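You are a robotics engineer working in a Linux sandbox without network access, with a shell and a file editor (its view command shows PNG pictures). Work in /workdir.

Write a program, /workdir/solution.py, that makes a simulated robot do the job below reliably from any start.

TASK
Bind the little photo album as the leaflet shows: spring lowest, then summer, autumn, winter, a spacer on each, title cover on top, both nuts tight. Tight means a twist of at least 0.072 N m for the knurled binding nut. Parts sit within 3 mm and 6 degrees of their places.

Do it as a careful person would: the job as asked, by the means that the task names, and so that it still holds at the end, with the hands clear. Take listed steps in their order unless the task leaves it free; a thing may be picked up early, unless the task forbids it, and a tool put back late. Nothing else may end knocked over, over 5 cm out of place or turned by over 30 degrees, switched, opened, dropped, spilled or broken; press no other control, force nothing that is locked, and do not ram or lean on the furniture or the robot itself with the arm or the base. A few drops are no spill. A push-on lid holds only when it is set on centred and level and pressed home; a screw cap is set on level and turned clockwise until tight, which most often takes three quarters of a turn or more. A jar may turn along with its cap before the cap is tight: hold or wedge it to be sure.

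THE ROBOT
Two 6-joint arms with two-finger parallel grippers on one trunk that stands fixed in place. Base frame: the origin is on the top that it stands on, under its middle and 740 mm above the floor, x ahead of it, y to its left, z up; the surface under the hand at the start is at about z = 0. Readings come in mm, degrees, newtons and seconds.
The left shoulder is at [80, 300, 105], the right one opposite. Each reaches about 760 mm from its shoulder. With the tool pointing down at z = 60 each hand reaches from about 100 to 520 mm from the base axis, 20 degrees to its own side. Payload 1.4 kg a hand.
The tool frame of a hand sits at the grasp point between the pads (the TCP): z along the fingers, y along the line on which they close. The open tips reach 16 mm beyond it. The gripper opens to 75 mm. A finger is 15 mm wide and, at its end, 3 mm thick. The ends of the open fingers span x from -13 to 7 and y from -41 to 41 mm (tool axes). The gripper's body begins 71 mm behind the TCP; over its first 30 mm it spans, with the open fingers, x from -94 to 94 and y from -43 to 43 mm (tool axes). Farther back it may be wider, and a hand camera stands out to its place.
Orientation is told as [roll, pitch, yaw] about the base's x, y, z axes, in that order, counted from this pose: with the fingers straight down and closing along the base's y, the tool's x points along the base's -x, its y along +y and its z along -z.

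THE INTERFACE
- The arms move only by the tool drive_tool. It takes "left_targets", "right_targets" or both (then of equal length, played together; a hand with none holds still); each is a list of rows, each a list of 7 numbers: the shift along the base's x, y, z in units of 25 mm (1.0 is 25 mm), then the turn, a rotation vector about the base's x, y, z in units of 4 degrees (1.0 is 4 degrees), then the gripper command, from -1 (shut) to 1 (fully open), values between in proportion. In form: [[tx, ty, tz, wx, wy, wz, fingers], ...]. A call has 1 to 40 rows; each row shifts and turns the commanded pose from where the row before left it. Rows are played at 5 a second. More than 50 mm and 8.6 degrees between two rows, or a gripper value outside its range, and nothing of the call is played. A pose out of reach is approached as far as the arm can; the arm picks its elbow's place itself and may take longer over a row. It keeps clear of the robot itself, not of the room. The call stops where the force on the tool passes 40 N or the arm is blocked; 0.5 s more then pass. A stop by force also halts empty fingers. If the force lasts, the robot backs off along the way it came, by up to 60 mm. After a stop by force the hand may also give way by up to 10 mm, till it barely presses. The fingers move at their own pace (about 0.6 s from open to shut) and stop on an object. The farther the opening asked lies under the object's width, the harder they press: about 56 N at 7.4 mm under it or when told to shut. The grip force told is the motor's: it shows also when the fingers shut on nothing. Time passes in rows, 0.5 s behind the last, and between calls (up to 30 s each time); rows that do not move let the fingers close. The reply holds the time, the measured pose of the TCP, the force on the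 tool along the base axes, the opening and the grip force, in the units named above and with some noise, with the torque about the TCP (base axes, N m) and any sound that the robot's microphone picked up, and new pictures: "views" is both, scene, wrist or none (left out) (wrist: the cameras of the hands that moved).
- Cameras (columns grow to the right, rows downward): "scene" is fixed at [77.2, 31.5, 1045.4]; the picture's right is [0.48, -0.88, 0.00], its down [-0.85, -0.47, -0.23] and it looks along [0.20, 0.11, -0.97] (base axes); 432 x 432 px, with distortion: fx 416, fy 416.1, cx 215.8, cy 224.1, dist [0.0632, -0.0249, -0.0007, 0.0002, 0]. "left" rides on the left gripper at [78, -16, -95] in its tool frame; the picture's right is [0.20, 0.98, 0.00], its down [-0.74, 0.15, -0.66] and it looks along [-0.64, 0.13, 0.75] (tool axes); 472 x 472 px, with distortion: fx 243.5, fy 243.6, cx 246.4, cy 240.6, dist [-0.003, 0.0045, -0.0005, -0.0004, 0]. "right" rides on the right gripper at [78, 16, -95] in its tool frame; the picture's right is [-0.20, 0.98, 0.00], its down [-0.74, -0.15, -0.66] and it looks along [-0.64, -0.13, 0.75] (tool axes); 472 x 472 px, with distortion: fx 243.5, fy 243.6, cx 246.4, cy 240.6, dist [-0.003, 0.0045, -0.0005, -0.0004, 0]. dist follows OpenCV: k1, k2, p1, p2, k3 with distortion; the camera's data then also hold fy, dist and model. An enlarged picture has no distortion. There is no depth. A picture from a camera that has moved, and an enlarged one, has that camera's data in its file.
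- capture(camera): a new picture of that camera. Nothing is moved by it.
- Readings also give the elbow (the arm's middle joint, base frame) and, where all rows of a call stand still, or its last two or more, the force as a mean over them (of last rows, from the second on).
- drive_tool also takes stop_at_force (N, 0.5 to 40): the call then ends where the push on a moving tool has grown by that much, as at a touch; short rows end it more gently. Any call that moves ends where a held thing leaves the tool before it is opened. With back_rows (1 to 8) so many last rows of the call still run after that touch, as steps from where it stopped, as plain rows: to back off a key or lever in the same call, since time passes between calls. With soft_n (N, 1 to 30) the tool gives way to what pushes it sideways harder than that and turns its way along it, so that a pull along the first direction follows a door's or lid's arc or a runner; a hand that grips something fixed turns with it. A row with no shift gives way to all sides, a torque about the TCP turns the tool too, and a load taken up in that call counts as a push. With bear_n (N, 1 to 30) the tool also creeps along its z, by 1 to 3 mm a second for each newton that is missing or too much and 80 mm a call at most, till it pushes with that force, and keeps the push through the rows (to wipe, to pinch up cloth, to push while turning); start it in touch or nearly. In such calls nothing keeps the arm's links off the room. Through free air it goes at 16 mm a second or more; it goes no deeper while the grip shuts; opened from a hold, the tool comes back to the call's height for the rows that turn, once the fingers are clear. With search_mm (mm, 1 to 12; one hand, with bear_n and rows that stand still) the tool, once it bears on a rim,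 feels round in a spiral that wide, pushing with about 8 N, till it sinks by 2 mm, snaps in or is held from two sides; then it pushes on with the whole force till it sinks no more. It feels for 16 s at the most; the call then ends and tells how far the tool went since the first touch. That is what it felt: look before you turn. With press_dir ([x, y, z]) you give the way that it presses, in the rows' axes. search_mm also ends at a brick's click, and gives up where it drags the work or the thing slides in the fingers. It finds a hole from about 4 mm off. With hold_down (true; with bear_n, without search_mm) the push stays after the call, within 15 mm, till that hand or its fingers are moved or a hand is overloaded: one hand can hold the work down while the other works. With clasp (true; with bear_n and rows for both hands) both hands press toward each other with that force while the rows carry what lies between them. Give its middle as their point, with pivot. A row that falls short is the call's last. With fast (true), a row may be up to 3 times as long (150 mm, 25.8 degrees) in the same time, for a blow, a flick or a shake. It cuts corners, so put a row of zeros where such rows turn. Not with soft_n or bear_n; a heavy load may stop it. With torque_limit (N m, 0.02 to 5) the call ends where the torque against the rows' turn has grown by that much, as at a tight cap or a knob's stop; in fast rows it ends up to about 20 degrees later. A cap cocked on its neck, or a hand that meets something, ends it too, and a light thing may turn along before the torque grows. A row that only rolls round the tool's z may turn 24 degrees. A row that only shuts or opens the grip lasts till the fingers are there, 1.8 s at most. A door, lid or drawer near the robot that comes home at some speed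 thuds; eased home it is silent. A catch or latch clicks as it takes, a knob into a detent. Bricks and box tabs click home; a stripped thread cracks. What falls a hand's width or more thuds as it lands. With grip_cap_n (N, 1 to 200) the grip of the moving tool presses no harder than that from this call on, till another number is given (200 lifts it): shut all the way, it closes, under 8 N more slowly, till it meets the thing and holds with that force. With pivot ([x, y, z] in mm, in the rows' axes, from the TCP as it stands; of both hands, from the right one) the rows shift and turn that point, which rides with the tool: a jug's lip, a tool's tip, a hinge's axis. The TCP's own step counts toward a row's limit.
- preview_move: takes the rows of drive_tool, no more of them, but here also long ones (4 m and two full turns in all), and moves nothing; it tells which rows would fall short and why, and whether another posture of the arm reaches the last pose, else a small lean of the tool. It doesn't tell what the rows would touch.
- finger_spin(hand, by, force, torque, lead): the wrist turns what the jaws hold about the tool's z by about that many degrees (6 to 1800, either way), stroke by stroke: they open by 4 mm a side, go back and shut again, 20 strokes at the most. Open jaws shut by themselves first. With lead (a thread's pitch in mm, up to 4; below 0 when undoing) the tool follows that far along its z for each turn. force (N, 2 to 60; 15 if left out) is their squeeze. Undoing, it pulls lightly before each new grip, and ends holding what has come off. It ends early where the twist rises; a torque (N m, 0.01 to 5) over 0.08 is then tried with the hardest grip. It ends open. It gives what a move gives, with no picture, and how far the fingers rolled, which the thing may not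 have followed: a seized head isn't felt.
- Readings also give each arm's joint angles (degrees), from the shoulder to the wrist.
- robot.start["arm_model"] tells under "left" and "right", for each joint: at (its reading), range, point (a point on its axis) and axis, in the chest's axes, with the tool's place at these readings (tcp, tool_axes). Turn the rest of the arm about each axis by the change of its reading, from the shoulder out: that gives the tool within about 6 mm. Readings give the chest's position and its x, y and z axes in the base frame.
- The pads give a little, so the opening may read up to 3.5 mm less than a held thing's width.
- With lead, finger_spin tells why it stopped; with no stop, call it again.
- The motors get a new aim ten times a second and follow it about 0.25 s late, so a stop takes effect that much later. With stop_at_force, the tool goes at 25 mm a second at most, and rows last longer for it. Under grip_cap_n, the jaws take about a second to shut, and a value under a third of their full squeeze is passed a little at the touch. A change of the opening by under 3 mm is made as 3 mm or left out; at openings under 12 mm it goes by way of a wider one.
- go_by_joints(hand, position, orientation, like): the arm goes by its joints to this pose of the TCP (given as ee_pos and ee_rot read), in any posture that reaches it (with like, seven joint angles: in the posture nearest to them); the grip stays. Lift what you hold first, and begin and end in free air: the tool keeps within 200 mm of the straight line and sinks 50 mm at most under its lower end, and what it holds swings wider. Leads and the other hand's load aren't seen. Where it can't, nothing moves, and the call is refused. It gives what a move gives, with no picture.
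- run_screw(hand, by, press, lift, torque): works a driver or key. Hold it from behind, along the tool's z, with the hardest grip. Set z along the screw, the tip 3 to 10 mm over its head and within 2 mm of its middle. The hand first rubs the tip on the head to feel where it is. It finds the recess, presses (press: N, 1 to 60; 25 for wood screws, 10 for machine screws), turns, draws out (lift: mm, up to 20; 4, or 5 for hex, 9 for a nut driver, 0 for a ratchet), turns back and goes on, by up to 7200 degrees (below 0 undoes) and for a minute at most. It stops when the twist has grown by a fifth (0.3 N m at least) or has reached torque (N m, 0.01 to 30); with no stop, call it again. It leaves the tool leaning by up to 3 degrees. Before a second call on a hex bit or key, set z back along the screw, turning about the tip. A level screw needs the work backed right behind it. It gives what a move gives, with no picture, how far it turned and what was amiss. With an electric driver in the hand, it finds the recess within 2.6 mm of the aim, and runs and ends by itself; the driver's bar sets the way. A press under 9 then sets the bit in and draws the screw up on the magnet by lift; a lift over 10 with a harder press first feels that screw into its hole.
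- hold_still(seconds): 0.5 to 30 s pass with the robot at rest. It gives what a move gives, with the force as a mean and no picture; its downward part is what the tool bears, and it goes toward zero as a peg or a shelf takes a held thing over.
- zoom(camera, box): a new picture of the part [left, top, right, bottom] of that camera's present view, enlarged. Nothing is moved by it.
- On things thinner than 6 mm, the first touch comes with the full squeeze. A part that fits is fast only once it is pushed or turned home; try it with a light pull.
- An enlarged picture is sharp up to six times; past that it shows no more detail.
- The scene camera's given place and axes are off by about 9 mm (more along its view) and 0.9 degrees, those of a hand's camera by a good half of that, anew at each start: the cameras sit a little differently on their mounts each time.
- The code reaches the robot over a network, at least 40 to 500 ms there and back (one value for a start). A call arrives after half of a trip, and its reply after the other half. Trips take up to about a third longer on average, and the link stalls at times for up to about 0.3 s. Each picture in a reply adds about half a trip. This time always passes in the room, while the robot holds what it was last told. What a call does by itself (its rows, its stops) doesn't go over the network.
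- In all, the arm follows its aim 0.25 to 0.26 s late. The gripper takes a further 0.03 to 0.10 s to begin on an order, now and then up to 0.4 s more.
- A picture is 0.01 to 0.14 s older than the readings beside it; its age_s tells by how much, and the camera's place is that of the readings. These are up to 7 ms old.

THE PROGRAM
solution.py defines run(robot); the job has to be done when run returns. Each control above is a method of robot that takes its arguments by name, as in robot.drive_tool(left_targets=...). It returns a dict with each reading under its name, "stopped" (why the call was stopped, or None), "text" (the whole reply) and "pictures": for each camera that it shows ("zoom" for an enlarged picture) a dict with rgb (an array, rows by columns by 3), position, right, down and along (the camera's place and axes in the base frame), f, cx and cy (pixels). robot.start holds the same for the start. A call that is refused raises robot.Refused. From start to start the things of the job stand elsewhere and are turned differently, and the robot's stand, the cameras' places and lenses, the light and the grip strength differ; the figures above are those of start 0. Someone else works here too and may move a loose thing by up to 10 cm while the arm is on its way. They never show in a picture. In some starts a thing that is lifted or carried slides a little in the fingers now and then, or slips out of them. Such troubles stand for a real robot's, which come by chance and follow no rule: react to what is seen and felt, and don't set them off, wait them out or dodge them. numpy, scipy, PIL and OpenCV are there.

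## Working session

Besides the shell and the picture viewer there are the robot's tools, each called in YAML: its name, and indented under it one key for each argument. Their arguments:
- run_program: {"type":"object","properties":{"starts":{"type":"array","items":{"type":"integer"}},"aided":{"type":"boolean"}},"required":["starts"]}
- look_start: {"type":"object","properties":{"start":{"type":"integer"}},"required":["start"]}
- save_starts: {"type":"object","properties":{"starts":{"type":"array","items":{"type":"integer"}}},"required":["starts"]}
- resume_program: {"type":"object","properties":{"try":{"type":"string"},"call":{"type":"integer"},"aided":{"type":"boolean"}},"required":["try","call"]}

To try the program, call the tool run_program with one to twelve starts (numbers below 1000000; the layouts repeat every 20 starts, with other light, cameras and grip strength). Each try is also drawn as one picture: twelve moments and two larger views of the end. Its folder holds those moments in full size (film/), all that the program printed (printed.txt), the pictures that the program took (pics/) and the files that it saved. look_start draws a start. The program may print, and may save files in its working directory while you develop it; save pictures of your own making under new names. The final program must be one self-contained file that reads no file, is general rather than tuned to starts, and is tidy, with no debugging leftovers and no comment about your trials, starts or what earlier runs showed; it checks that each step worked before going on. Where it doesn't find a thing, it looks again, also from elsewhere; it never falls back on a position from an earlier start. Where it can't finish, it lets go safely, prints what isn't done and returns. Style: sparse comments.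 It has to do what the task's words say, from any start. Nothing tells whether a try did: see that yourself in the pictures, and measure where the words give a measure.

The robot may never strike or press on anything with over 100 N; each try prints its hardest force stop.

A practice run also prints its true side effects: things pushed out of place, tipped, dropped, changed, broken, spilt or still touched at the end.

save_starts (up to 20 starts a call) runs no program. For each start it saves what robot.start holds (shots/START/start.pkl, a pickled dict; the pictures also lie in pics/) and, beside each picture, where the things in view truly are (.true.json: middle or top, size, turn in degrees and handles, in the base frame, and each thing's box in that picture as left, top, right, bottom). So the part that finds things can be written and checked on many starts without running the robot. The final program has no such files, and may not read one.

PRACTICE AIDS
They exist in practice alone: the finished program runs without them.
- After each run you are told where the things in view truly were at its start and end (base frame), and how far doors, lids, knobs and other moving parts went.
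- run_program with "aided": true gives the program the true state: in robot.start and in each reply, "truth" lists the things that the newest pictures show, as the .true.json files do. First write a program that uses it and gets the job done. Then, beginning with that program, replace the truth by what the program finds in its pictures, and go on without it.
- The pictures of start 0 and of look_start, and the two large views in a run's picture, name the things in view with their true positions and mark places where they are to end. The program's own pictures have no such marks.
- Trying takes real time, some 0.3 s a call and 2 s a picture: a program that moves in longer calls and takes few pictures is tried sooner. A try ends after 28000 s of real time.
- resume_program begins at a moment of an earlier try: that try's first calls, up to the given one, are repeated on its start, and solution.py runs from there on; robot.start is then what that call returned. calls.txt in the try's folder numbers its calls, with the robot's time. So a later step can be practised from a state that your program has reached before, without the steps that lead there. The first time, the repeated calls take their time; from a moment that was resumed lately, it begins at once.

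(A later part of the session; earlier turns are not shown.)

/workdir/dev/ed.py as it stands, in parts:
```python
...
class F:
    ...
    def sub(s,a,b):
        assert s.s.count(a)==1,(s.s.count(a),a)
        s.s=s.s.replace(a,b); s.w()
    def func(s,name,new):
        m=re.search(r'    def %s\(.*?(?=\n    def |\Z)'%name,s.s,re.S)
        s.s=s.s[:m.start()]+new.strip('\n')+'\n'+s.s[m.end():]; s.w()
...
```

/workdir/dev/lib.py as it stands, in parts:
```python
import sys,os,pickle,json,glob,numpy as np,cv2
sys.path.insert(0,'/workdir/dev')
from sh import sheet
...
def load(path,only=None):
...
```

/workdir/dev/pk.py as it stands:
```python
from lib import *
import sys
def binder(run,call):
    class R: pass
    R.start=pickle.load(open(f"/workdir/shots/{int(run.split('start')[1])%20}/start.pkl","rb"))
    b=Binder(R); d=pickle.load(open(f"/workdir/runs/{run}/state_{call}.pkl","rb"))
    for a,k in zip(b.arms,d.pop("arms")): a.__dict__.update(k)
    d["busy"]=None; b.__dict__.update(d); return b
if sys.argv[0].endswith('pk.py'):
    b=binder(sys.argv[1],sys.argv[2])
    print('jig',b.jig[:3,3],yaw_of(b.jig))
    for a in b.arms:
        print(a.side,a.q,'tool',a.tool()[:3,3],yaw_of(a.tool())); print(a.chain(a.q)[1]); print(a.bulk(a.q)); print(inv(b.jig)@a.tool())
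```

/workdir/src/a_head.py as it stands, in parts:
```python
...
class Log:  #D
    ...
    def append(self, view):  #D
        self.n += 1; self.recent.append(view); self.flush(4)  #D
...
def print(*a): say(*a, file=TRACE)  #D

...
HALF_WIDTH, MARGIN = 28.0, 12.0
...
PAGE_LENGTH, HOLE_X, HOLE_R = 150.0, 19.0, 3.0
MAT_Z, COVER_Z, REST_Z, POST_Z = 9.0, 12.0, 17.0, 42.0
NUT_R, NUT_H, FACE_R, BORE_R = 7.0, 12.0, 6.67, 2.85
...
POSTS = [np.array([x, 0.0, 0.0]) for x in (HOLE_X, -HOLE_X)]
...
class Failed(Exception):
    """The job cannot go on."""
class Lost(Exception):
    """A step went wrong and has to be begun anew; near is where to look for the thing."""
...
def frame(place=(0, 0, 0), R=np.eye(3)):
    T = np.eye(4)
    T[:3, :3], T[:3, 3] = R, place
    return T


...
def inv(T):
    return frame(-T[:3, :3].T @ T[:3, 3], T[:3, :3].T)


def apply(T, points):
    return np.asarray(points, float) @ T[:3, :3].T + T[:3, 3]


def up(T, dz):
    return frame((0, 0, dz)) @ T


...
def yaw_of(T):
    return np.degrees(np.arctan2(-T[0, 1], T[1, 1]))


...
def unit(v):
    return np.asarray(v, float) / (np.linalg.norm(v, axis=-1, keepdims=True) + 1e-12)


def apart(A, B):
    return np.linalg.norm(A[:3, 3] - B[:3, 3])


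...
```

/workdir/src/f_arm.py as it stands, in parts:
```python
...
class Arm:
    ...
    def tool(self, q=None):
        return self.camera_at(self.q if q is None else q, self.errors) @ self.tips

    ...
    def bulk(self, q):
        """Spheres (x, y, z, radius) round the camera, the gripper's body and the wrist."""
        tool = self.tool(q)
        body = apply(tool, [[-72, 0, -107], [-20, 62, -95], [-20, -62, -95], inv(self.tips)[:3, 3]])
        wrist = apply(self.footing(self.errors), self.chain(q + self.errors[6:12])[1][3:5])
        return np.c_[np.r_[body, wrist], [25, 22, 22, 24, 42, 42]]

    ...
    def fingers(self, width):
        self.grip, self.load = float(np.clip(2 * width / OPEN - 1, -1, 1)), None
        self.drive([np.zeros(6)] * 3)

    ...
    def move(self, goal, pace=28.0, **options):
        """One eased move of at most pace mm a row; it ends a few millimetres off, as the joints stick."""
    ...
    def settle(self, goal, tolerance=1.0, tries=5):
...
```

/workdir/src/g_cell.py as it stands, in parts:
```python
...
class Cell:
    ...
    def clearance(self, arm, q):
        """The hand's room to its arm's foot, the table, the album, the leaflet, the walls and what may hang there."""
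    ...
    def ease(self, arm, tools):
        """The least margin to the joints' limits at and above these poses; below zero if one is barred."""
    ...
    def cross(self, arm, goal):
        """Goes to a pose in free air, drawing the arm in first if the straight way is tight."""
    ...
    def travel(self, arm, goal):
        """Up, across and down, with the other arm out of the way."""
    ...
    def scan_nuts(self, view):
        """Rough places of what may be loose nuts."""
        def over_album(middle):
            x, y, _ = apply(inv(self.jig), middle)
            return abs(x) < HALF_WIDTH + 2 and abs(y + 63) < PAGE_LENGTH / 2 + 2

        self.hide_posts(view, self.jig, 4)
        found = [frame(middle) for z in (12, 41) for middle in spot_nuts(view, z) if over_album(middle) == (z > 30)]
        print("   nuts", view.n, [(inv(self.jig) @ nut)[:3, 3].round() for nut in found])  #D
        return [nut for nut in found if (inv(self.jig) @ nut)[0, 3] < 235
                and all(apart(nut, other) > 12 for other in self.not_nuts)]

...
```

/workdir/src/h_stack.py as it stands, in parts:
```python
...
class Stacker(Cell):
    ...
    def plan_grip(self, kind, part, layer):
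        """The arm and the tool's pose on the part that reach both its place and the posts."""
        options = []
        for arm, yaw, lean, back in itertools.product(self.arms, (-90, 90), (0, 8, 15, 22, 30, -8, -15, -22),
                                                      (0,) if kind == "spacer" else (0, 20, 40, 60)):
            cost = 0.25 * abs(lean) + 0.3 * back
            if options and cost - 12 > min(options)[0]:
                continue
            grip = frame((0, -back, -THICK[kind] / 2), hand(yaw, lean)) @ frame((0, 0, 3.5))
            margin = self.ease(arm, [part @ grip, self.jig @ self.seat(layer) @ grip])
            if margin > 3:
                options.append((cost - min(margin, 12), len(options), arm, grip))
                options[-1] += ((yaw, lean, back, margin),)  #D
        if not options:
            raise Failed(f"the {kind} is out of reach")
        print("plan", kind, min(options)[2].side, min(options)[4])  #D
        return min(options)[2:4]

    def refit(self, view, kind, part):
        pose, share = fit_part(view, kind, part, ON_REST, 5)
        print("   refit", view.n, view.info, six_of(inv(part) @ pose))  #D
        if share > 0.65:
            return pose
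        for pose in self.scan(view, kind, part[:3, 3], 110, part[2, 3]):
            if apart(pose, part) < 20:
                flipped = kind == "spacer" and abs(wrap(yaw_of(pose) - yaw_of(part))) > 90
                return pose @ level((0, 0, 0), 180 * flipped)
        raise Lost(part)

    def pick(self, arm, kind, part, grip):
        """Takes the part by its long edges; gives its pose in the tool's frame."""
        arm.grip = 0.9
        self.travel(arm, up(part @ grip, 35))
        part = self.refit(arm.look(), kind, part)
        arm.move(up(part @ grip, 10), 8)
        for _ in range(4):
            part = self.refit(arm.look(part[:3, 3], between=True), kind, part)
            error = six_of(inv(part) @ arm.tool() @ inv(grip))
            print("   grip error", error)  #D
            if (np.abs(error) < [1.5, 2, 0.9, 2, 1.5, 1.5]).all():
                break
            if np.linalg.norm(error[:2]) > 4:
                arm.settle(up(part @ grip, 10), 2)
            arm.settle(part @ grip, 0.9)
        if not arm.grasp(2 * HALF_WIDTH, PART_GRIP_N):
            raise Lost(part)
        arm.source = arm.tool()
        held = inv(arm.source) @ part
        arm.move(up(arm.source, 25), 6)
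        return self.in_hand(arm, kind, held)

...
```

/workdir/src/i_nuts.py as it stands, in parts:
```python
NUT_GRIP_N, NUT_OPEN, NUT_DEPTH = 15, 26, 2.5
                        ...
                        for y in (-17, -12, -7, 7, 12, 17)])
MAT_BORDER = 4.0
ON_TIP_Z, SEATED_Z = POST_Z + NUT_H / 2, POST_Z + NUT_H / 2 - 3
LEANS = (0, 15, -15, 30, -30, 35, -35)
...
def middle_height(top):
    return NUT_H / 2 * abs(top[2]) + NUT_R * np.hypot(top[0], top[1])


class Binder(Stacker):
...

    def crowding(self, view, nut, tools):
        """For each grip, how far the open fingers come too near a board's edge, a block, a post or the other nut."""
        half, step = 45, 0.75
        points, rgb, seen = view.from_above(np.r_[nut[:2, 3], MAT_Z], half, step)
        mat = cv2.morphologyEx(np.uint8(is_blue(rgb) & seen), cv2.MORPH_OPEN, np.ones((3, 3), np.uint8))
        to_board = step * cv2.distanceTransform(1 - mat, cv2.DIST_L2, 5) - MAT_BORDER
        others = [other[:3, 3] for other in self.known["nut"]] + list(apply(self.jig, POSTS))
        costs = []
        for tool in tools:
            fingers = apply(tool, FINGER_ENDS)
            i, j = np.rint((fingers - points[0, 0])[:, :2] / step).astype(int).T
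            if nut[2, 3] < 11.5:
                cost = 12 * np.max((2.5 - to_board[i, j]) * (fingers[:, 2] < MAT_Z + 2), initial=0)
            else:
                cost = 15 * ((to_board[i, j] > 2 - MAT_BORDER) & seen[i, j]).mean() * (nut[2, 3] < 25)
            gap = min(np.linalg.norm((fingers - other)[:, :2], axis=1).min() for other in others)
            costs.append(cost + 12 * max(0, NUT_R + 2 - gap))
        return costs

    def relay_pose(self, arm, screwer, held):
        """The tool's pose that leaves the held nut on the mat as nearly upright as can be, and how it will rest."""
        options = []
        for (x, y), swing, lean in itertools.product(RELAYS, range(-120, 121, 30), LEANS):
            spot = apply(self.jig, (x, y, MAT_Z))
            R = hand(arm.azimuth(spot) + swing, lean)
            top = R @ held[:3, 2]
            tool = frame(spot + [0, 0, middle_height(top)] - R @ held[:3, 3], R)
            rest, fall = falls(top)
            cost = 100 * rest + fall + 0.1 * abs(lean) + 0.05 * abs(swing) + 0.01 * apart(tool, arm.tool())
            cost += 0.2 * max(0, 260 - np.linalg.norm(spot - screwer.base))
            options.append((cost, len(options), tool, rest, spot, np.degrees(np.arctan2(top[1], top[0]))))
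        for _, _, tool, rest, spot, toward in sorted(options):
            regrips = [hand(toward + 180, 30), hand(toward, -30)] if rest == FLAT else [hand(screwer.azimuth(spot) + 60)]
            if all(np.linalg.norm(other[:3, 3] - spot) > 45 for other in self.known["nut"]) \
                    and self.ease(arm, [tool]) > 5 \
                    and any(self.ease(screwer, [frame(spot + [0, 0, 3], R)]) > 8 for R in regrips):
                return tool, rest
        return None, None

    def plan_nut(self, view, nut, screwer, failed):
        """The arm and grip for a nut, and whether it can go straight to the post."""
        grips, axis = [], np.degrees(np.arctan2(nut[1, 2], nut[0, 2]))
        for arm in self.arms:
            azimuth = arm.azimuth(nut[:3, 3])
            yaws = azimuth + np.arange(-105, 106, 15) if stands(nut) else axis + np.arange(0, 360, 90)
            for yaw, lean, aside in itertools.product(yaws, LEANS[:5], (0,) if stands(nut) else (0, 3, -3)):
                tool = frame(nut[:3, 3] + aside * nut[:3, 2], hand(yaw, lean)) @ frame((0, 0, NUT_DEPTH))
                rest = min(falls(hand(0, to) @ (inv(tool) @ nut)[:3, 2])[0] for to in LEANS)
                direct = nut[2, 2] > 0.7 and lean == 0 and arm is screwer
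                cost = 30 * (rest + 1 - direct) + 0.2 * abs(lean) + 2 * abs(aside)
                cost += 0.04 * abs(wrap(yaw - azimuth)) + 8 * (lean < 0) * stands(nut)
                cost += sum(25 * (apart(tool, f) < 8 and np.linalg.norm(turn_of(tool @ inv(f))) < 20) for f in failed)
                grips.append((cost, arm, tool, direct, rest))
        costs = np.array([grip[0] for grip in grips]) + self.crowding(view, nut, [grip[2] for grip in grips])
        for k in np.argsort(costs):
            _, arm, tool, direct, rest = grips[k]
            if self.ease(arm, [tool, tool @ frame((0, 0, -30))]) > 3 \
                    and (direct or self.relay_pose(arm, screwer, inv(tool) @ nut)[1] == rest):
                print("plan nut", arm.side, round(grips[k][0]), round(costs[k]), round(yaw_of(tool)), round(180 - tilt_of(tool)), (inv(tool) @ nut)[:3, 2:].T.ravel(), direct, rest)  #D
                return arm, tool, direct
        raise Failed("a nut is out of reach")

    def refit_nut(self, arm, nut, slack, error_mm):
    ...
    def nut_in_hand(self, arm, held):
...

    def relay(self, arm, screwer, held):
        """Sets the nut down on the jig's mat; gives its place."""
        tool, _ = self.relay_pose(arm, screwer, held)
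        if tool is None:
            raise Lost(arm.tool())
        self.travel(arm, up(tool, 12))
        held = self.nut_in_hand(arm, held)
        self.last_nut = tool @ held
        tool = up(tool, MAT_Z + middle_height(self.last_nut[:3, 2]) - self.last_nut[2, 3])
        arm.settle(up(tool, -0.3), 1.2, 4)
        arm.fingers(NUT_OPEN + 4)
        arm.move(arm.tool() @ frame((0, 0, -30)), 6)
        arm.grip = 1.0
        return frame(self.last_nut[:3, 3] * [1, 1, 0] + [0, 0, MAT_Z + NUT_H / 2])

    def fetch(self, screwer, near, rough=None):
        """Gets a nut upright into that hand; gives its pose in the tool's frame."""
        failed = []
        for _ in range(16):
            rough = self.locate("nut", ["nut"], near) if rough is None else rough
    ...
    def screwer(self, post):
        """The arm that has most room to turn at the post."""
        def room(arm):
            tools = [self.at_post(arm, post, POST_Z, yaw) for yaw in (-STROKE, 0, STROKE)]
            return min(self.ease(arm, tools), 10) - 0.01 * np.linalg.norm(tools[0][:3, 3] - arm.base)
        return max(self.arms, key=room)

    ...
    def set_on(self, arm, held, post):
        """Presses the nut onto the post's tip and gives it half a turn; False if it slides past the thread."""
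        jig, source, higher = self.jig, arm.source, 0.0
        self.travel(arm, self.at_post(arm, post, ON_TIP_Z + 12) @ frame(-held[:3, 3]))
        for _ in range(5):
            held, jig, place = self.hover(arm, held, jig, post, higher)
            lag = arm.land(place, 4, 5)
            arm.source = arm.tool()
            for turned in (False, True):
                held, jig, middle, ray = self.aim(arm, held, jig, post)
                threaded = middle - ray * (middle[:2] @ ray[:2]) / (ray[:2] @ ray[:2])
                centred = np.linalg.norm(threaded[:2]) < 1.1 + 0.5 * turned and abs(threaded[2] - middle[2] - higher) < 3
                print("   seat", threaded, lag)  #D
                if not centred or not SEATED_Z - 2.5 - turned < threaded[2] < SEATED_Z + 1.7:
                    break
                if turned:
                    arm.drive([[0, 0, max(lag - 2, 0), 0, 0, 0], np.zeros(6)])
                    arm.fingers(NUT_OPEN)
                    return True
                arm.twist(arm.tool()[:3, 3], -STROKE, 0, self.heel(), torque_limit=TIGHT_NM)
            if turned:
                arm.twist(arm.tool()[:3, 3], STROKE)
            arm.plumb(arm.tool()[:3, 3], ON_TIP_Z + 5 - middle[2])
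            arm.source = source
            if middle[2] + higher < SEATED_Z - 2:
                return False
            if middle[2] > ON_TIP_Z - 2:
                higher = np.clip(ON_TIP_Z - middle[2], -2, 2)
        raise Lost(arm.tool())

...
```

View /workdir/runs/040_start62/film.png

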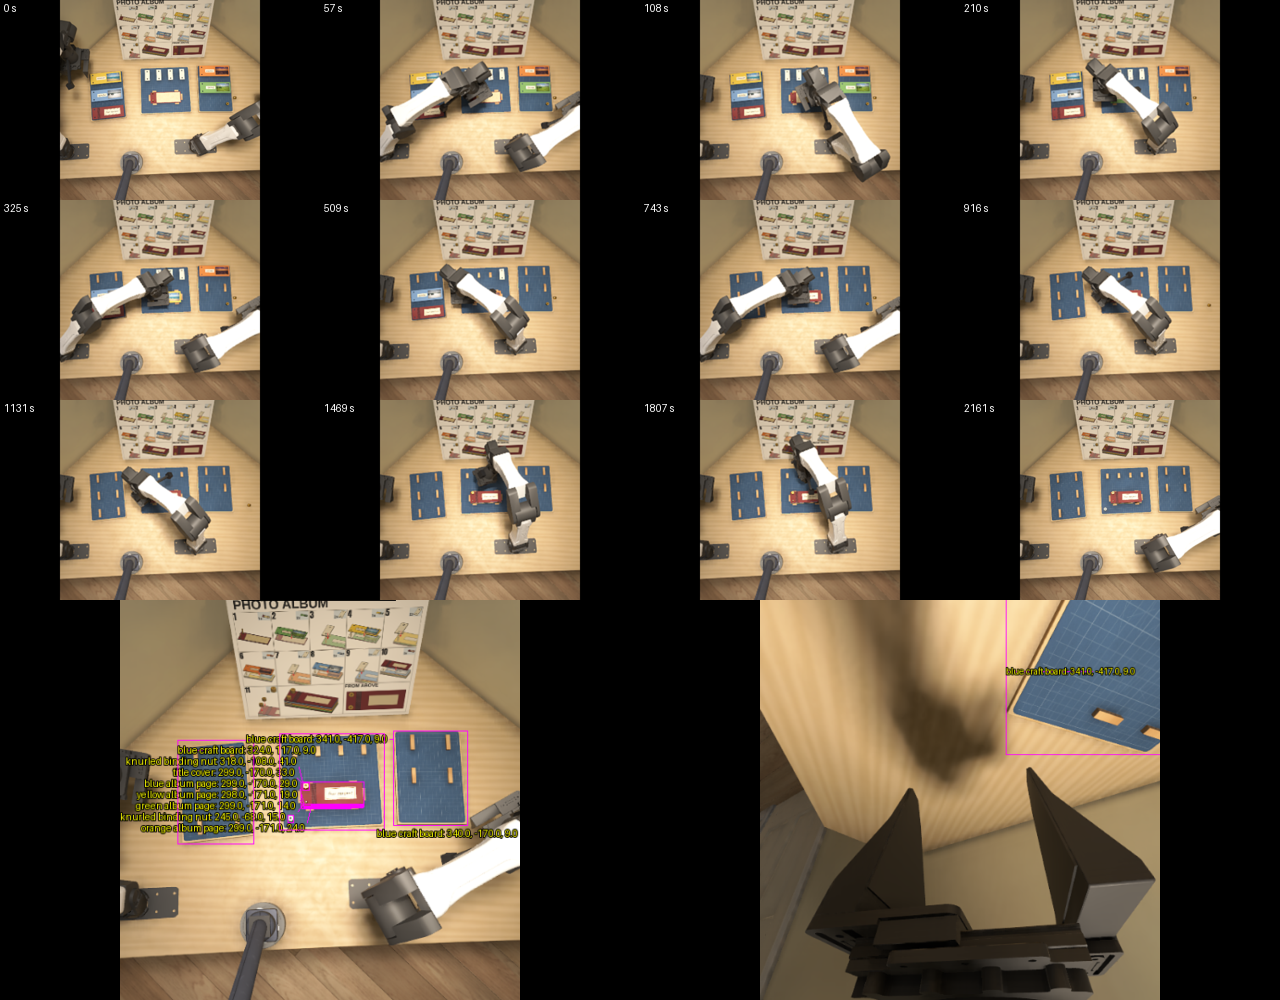

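```bash
cd /workdir && for s in 60 65; do echo "== $s"; awk '/STATE [0-9]+ 10/,0' runs/040_start$s/trace.txt | grep -n "STATE\|inspect\|top \|plan nut\|LOST\|THROUGH\|seat \|stopped\|nuts \|UNREACH" | cut -c1-190; done
```

```text
== 60
1:STATE 420 10
2:   nuts 141 [array([ -85., -393.,   12.])]
3:inspect 142 [(31, 52), (20, 20), (16, 16)] [ -83.09 -396.76   13.5 ] 0.78 [np.float64(1.0), (0.81, 'S'), (0.8, 'S'), (0.43, 36)]
4:   top 1.0 0.3333333333333333 0.6666666666666666 [-0.    0.02  1.  ]
5:plan nut right 30 30 26 0 [-0.01  0.02 -1.    0.    0.   -2.5 ] False 0
23:inspect 148 [(37, 52), (20, 20), (13, 16)] [ -56.26 -168.42   13.5 ] 0.82 [np.float64(1.0), (0.82, 'S'), (0.81, 'S'), (0.5, 57)]
24:   top 4.0 0.3333333333333333 0.3333333333333333 [-0.02 -0.02  1.  ]
25:plan nut left 0 1 -57 0 [-0.01 -0.03 -1.    0.    0.   -2.5 ] True 0
64:   seat [ 0.41 -0.05 44.92] 6.917053134913957
68:   seat [ 0.88 -0.26 45.44] 6.917053134913957
140:stopped stopped in row 32 (left hand): the torque grew by the amount asked; the commanded pose is now the measured one 12.1
150:stopped stopped in row 4 (left hand): the torque grew by the amount asked; the commanded pose is now the measured one 11.8
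155:STATE 582 11
156:   nuts 187 []
157:   nuts 188 []
158:   nuts 189 []
159:   nuts 190 [array([ -67., -296.,   12.])]
160:inspect 191 [(29, 52), (20, 20), (16, 16)] [ -70.53 -289.89   13.5 ] 0.76 [np.float64(1.0), (0.78, 'S'), (0.76, 'S'), (0.4, 32)]
161:   top 1.2 0.3333333333333333 0.3333333333333333 [-0.    0.01  1.  ]
162:plan nut right 30 30 47 0 [-0.    0.01 -1.    0.    0.   -2.5 ] False 0
178:stopped stopped in row 9 (right hand): the held thing left the tool; the commanded pose is now the measured one 0.0
179:LOST nut [247.43   4.    27.46]
180:   nuts 196 [array([ -42., -163.,   12.])]
181:inspect 197 [(50, 52), (0, 0), (12, 18)] [ -46.78 -166.1    15.2 ] 0.91 [np.float64(1.0), (0.91, 13), (0.83, 13), (0.61, 105)]
182:   top -0.0 1.0 1.0 [-0.97 -0.23  0.  ]
183:plan nut right 38 39 13 30 [ 0.86 -0.   -0.5   0.    0.   -2.5 ] False 0
205:inspect 203 [(35, 52), (20, 20), (14, 16)] [ -59.55 -166.09   13.98] 0.81 [np.float64(1.0), (0.82, 'S'), (0.82, 'S'), (0.51, 24)]
206:   top 3.71 0.3333333333333333 0.3333333333333333 [-0.01 -0.03  1.  ]
207:plan nut left 0 2 -58 0 [-0.02 -0.02 -1.    0.    0.   -2.5 ] True 0
246:   seat [-0.41  0.08 40.79] 7.272667335356246
256:THROUGH
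261:inspect 215 [(32, 52), (20, 20), (16, 16)] [70.24 36.16 13.6 ] 0.78 [np.float64(1.0), (0.78, 'S'), (0.77, 'S'), (0.35, 66)]
262:   top -2.0 0.6666666666666666 0.6666666666666666 [ 0.02 -0.   -1.  ]
263:plan nut left 66 66 -17 30 [ 0.48  0.    0.88  0.    0.   -2.5 ] False 1
282:inspect 221 [(49, 52), (0, 0), (0, 0)] [-61.18  38.37  16.19] 0.93 [np.float64(1.0), (0.93, 64), (0.93, 64), (0.93, 64)]
283:   top 2.96 0.6666666666666666 0.4444444444444444 [ 0.44  0.9  -0.01]
284:plan nut left 40 42 64 30 [-0.87 -0.   -0.49  0.    0.   -2.5 ] False 0
303:inspect 227 [(35, 52), (20, 20), (16, 16)] [67.29 36.81 13.5 ] 0.82 [np.float64(1.0), (0.78, 'S'), (0.77, 'S'), (0.39, 173)]
304:   top 3.69 0.6666666666666666 0.6666666666666666 [-0.01  0.02  1.  ]
305:plan nut left 0 0 -17 0 [ 0.01  0.02 -1.    0.    0.   -2.5 ] True 0
343:   seat [-0.12  0.02 45.86] 5.846971525136581
347:   seat [ 0.4  -0.14 44.82] 5.846971525136581
431:stopped stopped in row 5 (left hand): the torque grew by the amount asked; the commanded pose is now the measured one 12.1
439:stopped stopped in row 6 (left hand): the torque grew by the amount asked; the commanded pose is now the measured one 12.1
444:STATE 900 12
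== 65
1:STATE 416 10
2:   nuts 139 [array([ -59., -403.,   12.]), array([ -96., -363.,   12.]), array([ -95., -355.,   12.])]
3:inspect 140 [(46, 52), (0, 0), (11, 18)] [ -95.18 -359.25    8.49] 0.83 [np.float64(0.0), (0.86, 175), (0.82, 175), (0.82, 175)]
4:   top 1.0 1.0 0.0 [-1.    0.1   0.01]
5:plan nut right 38 38 -5 30 [ 0.86 -0.   -0.51 -0.    0.   -2.5 ] False 0
12:LOST nut [ 179.17 -429.57    8.58]
13:   nuts 142 [array([ -96., -359.,   12.]), array([ -60., -403.,   12.])]
14:inspect 143 [(45, 52), (0, 0), (11, 18)] [ -94.65 -359.35    7.87] 0.82 [np.float64(0.0), (0.82, 175), (0.8, 175), (0.79, 175)]
15:   top 4.0 1.0 0.0 [-1.    0.1   0.01]
16:plan nut right 63 63 -6 30 [ 0.86 -0.   -0.51 -0.   -0.   -2.5 ] False 0
23:LOST nut [ 179.26 -428.95    7.57]
24:   nuts 145 [array([ -95., -359.,   12.]), array([ -60., -402.,   12.])]
25:inspect 146 [(43, 52), (0, 0), (12, 18)] [ -94.72 -359.37    7.81] 0.8 [np.float64(0.0), (0.83, 175), (0.83, 175), (0.81, 175)]
26:   top 4.0 1.0 0.0 [-1.    0.09  0.  ]
27:plan nut right 62 64 -5 0 [ 1.  -0.  -0.   0.   0.  -2.5] False 1
45:inspect 152 [(30, 52), (0, 0), (0, 0)] [  70.15 -165.39   17.5 ] 0.57 [np.float64(1.0), (0.48, 108), (0.47, 'S'), (0.43, 'S')]
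46:inspect 153 [(48, 52), (0, 0), (14, 18)] [  70.22 -164.73   15.62] 0.9 [np.float64(1.0), (0.64, 10), (0.61, 15), (0.56, 104)]
47:   top -3.0 1.0 1.0 [-0.98 -0.2   0.  ]
48:plan nut right 36 38 11 30 [ 0.87 -0.   -0.5  -0.    0.   -2.5 ] False 0
68:inspect 159 [(36, 52), (20, 20), (16, 16)] [  71.58 -166.89   13.5 ] 0.83 [np.float64(1.0), (0.82, 'S'), (0.82, 'S'), (0.37, 80)]
69:   top 3.69 0.6666666666666666 0.6666666666666666 [-0.01 -0.01  1.  ]
70:plan nut right 0 0 11 0 [ 0.01 -0.01 -1.    0.    0.   -2.5 ] True 0
121:   seat [ 0.35  0.27 45.24] 8.069671286432126
125:   seat [ 0.49  0.28 45.64] 8.069671286432126
196:stopped stopped in row 29 (right hand): the torque grew by the amount asked; the commanded pose is now the measured one 12.8
206:stopped stopped in row 5 (right hand): the torque grew by the amount asked; the commanded pose is now the measured one 12.0
211:STATE 646 11
212:inspect 202 [(51, 52), (0, 0), (17, 18)] [ -58.67 -403.73    9.32] 0.96 [np.float64(0.25), (0.96, 89), (0.96, 89), (0.96, 89)]
213:   top -1.0 0.0 1.0 [-0.02 -1.   -0.  ]
214:plan nut right 68 68 -91 0 [-1.   -0.    0.    3.   -0.   -2.51] False 1
232:inspect 208 [(46, 52), (0, 0), (0, 0)] [  68.45 -165.18   16.4 ] 0.89 [np.float64(1.0), (0.9, 102), (0.89, 102), (0.89, 102)]
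233:   top -3.78 0.2222222222222222 1.0 [ 0.21 -0.98 -0.  ]
234:plan nut right 40 41 -78 30 [-0.87 -0.   -0.5   0.    0.   -2.5 ] False 0
255:inspect 214 [(33, 52), (20, 20), (16, 16)] [  67.52 -166.84   13.5 ] 0.8 [np.float64(1.0), (0.79, 'S'), (0.78, 'S'), (0.37, 17)]
256:   top 3.7 0.6666666666666666 0.6666666666666666 [-0.02 -0.    1.  ]
257:plan nut right 0 0 11 0 [ 0.02 -0.   -1.    0.    0.   -2.5 ] True 0
302:   seat [ 0.05  0.05 45.76] 9.138264400845458
306:   seat [ 0.32  0.22 44.96] 9.138264400845458
394:stopped stopped in row 5 (right hand): the torque grew by the amount asked; the commanded pose is now the measured one 12.0
402:stopped stopped in row 6 (right hand): the torque grew by the amount asked; the commanded pose is now the measured one 12.0
407:STATE 850 12
```

```bash
cd /workdir && awk '/STATE [0-9]+ 10/,0' runs/040_start65/trace.txt | sed -n 3,30p | cut -c1-170; cd dev; cat > q2.py <<'E'
from pk import *
b=binder('040_start65',416)
V,d=load('../runs/040_start65/log.pkl',{141,144})
print('jig',b.jig[:3,3],yaw_of(b.jig))
for n in (141,144):
    v=V[n]; a=b.arms[1]
    print(n,v.side,v.q, 'tool',v.tool[:3,:].round(2), yaw_of(v.tool))
    print('world',a.bulk(v.q).round(), b.clearance(a,v.q), a.base)
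E
python3 q2.py
```

```text
inspect 140 [(46, 52), (0, 0), (11, 18)] [ -95.18 -359.25    8.49] 0.83 [np.float64(0.0), (0.86, 175), (0.82, 175), (0.82, 175)]
   top 1.0 1.0 0.0 [-1.    0.1   0.01]
plan nut right 38 38 -5 30 [ 0.86 -0.   -0.51 -0.    0.   -2.5 ] False 0
   nut 141 [(49, 52), (19, 20), (16, 18)] [-0.66 -0.44  0.08] 0.94
      settle [-0.65 -2.37 59.  ] [  4.     8.12 -14.77]
      settle [-0.19 -2.62 58.89] [  3.7    8.19 -14.4 ]
      settle [-0.69 -2.8  58.79] [  3.7    8.19 -14.4 ]
      settle [-0.69 -2.8  58.69] [  3.7    8.19 -14.4 ]
      settle [-0.79 -2.8  58.69] [  3.7    8.19 -14.4 ]
LOST nut [ 179.17 -429.57    8.58]
   nuts 142 [array([ -96., -359.,   12.]), array([ -60., -403.,   12.])]
inspect 143 [(45, 52), (0, 0), (11, 18)] [ -94.65 -359.35    7.87] 0.82 [np.float64(0.0), (0.82, 175), (0.8, 175), (0.79, 175)]
   top 4.0 1.0 0.0 [-1.    0.1   0.01]
plan nut right 63 63 -6 30 [ 0.86 -0.   -0.51 -0.   -0.   -2.5 ] False 0
   nut 144 [(49, 52), (13, 20), (18, 18)] [-1.1   0.31 -0.3 ] 0.88
      settle [-6.63  0.73 39.79] [-0.06 -0.11 -0.1 ]
      settle [-7.19  0.06 37.96] [-0.04  0.08 -0.  ]
      settle [-7.29  0.06 37.96] [-0.04  0.08 -0.  ]
      settle [-7.29  0.06 37.86] [-0.04  0.08 -0.  ]
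      settle [-7.29  0.06 37.86] [-0.04  0.08 -0.  ]
LOST nut [ 179.26 -428.95    7.57]
   nuts 145 [array([ -95., -359.,   12.]), array([ -60., -402.,   12.])]
inspect 146 [(43, 52), (0, 0), (12, 18)] [ -94.72 -359.37    7.81] 0.8 [np.float64(0.0), (0.83, 175), (0.83, 175), (0.81, 175)]
   top 4.0 1.0 0.0 [-1.    0.09  0.  ]
plan nut right 62 64 -5 0 [ 1.  -0.  -0.   0.   0.  -2.5] False 1
   nut 147 [(51, 52), (20, 20), (16, 18)] [-0.29  0.22 -0.09] 0.97
      settle [-1.48  0.67 17.69] [0.09 0.41 0.54]
      settle [ 0.31 -0.63  2.77] [-0.15 -0.07 -0.15]
jig [289.67 -74.1    0.  ] -2.352738798042711
141 right [-39.82 -32.8  135.02  59.19  80.51 -20.84] tool [[  -0.87    0.35    0.35  172.79]
 [   0.34    0.94   -0.09 -431.39]
 [  -0.36    0.04   -0.93   77.53]] -20.37655161984346
world [[ 198. -446.  203.   25.]
 [ 178. -371.  176.   22.]
 [ 135. -487.  171.   22.]
 [  68. -379.  162.   24.]
 [ 131. -415.  333.   42.]
 [ 177. -456.  275.   42.]] 6.006743422410196 [  59.9 -299.9    0. ]
144 right [-47.53 -41.56 144.4   55.25  69.73 -41.46] tool [[  -0.86    0.1     0.5   166.9 ]
 [   0.08    1.     -0.05 -427.68]
 [  -0.5    -0.     -0.86   57.32]] -5.455125782595981
world [[ 175. -428.  186.   25.]
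 [ 143. -363.  149.   22.]
 [ 131. -486.  150.   22.]
 [  41. -400.  122.   24.]
 [  98. -403.  305.   42.]
 [ 140. -452.  252.   42.]] 8.092533378631515 [  59.9 -299.9    0. ]
```

```bash
cd /workdir && cat dev/ed.py && cat build.sh && cat > /tmp/e1.py <<'E'
import sys; sys.path.insert(0,'/workdir/dev')
from ed import F
f=F('i_nuts.py')
f.sub('''MAT_BORDER = 4.0
''','''FINGER_BACKS = np.array([[-7 - h, side * (16 + 0.35 * h), -h] for h in range(10, 90, 8) for side in (-1, 0, 1)])
MAT_BORDER = 4.0
''')
f.sub('''    def crowding(self, view, nut, tools):
        """For each grip, how far the open fingers come too near a board's edge, a block, a post or the other nut."""
''','''    def grazes(self, tool):
        """Whether the fingers' sloping backs would touch the album or its posts."""
        x, y, z = apply(inv(self.jig) @ tool, FINGER_BACKS).T
        over = (np.abs(x) < HALF_WIDTH + 4) & (np.abs(y + 63) < PAGE_LENGTH / 2 + 4)
        return (over & (z < POST_Z + np.where(y > -MARGIN - 3, 10, -3))).any()

    def crowding(self, view, nut, tools):
        """For each grip, how far the open fingers come too near a board's edge, a block, a post or the other nut."""
''')
f.sub('''            costs.append(cost + 12 * max(0, NUT_R + 2 - gap))''','''            costs.append(cost + 12 * max(0, NUT_R + 2 - gap) + 60 * self.grazes(tool))''')
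f.sub('''    def relay_pose(self, arm, screwer, held):''','''    def relay_pose(self, arm, screwer, held, blocked=()):''')
f.sub('''            if all(np.linalg.norm(other[:3, 3] - spot) > 45 for other in self.known["nut"]) \\
                    and self.ease(arm, [tool]) > 5 \\
''','''            if all(np.linalg.norm(other[:3, 3] - spot) > 45 for other in [*self.known["nut"], *blocked]) \\
                    and not self.grazes(tool) and self.ease(arm, [tool]) > 5 \\
''')
f.sub('''        raise Failed("a nut is out of reach")
''','''        self.not_nuts.append(nut)
        raise Lost(nut)
''')
f.func('relay','''    def relay(self, arm, screwer, held):
        """Sets the nut down on the jig's mat; gives its place."""
        self.last_nut, blocked = arm.source @ held, []
        while (tool := self.relay_pose(arm, screwer, held, blocked)[0]) is not None:
            self.travel(arm, up(tool, 12))
            held = self.nut_in_hand(arm, held)
            nut = tool @ held
            tool = up(tool, MAT_Z + middle_height(nut[:3, 2]) - nut[2, 3])
            arm.settle(up(tool, -0.3), 1.2, 4)
            if (arm.tool() - tool)[2, 3] < 4:
                self.last_nut = nut
                arm.fingers(NUT_OPEN + 4)
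                arm.move(arm.tool() @ frame((0, 0, -30)), 6)
                arm.grip = 1.0
                return frame(nut[:3, 3] * [1, 1, 0] + [0, 0, MAT_Z + NUT_H / 2])
            print("BLOCKED relay", (inv(self.jig) @ tool)[:3, 3])  #D
            blocked.append(tool)
        raise Lost(arm.tool())
''')
f.sub('''        for _ in range(4):
            held = self.fetch(arm, near, rough)''','''        for _ in range(5):
            held = self.fetch(arm, near, rough)''')
f=F('h_stack.py')
f.sub('''            raise Failed(f"the {kind} is out of reach")''','''            raise Lost(part)''')
f=F('g_cell.py')
f.sub('''                and all(apart(nut, other) > 12 for other in self.not_nuts)]''','''                and sum(apart(nut, other) < 12 for other in self.not_nuts) < 2]''')
E
python3 /tmp/e1.py; grep -n "def relay(" -A24 src/i_nuts.py
```

```text
import re
class F:
    def __init__(s,p): s.p='/workdir/src/'+p; s.s=open(s.p).read()
    def sub(s,a,b):
        assert s.s.count(a)==1,(s.s.count(a),a)
        s.s=s.s.replace(a,b); s.w()
    def func(s,name,new):
        m=re.search(r'    def %s\(.*?(?=\n    def |\Z)'%name,s.s,re.S)
        s.s=s.s[:m.start()]+new.strip('\n')+'\n'+s.s[m.end():]; s.w()
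    def w(s): open(s.p,'w').write(s.s)
#!/bin/bash
# build.sh dev [try call] | final
cd /workdir/src
python3 - "$@" <<'P'
import sys,glob,re
text='\n\n\n'.join(open(f).read().strip('\n') for f in sorted(glob.glob('[a-j]_*.py')))+'\n'
lines=text.split('\n')
if sys.argv[1]=='final':
    text='\n'.join(l.replace('  #F','') for l in lines if not l.endswith('#D')).replace('say(','print(')
    text=re.sub(r'\n{4,}','\n\n\n',text); text=re.sub(r'\n{3}(?=# A part)','\n\n',text)
else:
    text='\n'.join(l for l in lines if not l.endswith('#F'))
    if len(sys.argv)>3: text=text.replace('RESUME = None',f'RESUME = ("{sys.argv[2]}", {sys.argv[3]})')
open('../solution.py','w').write(text)
P
python3 -m py_compile ../solution.py
188:    def relay(self, arm, screwer, held):
189-        """Sets the nut down on the jig's mat; gives its place."""
190-        self.last_nut, blocked = arm.source @ held, []
191-        while (tool := self.relay_pose(arm, screwer, held, blocked)[0]) is not None:
192-            self.travel(arm, up(tool, 12))
193-            held = self.nut_in_hand(arm, held)
194-            nut = tool @ held
195-            tool = up(tool, MAT_Z + middle_height(nut[:3, 2]) - nut[2, 3])
196-            arm.settle(up(tool, -0.3), 1.2, 4)
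197-            if (arm.tool() - tool)[2, 3] < 4:
198-                self.last_nut = nut
199-                arm.fingers(NUT_OPEN + 4)
200-                arm.move(arm.tool() @ frame((0, 0, -30)), 6)
201-                arm.grip = 1.0
202-                return frame(nut[:3, 3] * [1, 1, 0] + [0, 0, MAT_Z + NUT_H / 2])
203-            print("BLOCKED relay", (inv(self.jig) @ tool)[:3, 3])  #D
204-            blocked.append(tool)
205-        raise Lost(arm.tool())
206-
207-    def fetch(self, screwer, near, rough=None):
208-        """Gets a nut upright into that hand; gives its pose in the tool's frame."""
209-        failed = []
210-        for _ in range(16):
211-            rough = self.locate("nut", ["nut"], near) if rough is None else rough
212-            self.forget("nut", rough)
```

```bash
cd /workdir/dev && cat > q3.py <<'E'
from pk import *
import time
def held_of(zaxis):
    z=unit(zaxis); y=np.array([0,1.,0]); x=np.cross(y,z)
    return frame((0,0,-3),np.array([x,y,z]).T)
for run in sorted(glob.glob('../runs/040_start*')):
    name=run.split('/')[-1]
    calls=[l.split()[1] for l in open(run+'/trace.txt') if l.startswith('STATE') and l.split()[2]=='10']
    if not calls: continue
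    b=binder(name,calls[0]); b.known['nut']=[]
    out=[]
    for post in POSTS:
        s=b.screwer(post)
        for arm in b.arms:
            r=''
            for z in ((0,0,-1),(.87,0,-.5),(-.87,0,-.5),(1,0,0),(-1,0,0),(.5,0,.87),(-.5,0,.87),(0,0,1)):
                tool,rest=b.relay_pose(arm,s,held_of(z))
                r+= '-' if rest is None else str(rest)
            out.append(f'{s.side[0]}{arm.side[0]}:{r}')
    print(name,b.jig[:2,3].round(),*out)
E
python3 q3.py
```

```text
040_start56 [305. -98.] rl:00011112 rr:00011112 rl:00011112 rr:00011112
040_start57 [ 299. -113.] rl:00011112 rr:00011112 rl:00011112 rr:00011112
040_start58 [304. -28.] rl:00011112 rr:00011112 rl:00011112 rr:00011112
040_start59 [308. 245.] ll:00011112 lr:00011112 ll:00011112 lr:00011112
040_start60 [313. 170.] ll:00011112 lr:00011112 ll:00011112 lr:00011112
040_start61 [304. -11.] rl:00011112 rr:00011112 rl:00011112 rr:00011112
040_start62 [ 302. -107.] rl:00011112 rr:00011112 rl:00011112 rr:00011112
040_start65 [290. -74.] rl:00011112 rr:00011112 rl:00011112 rr:00011112
040_start66 [296. 241.] ll:00011112 lr:00011112 ll:00011112 lr:00011112
040_start68 [296. 243.] ll:00011112 lr:00011112 ll:00011112 lr:00011112
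040_start75 [305. -98.] rl:00011112 rr:00011112 rl:00011112 rr:00011112
```

```bash
cd /workdir && ./build.sh dev
```

```text
(no output)
```

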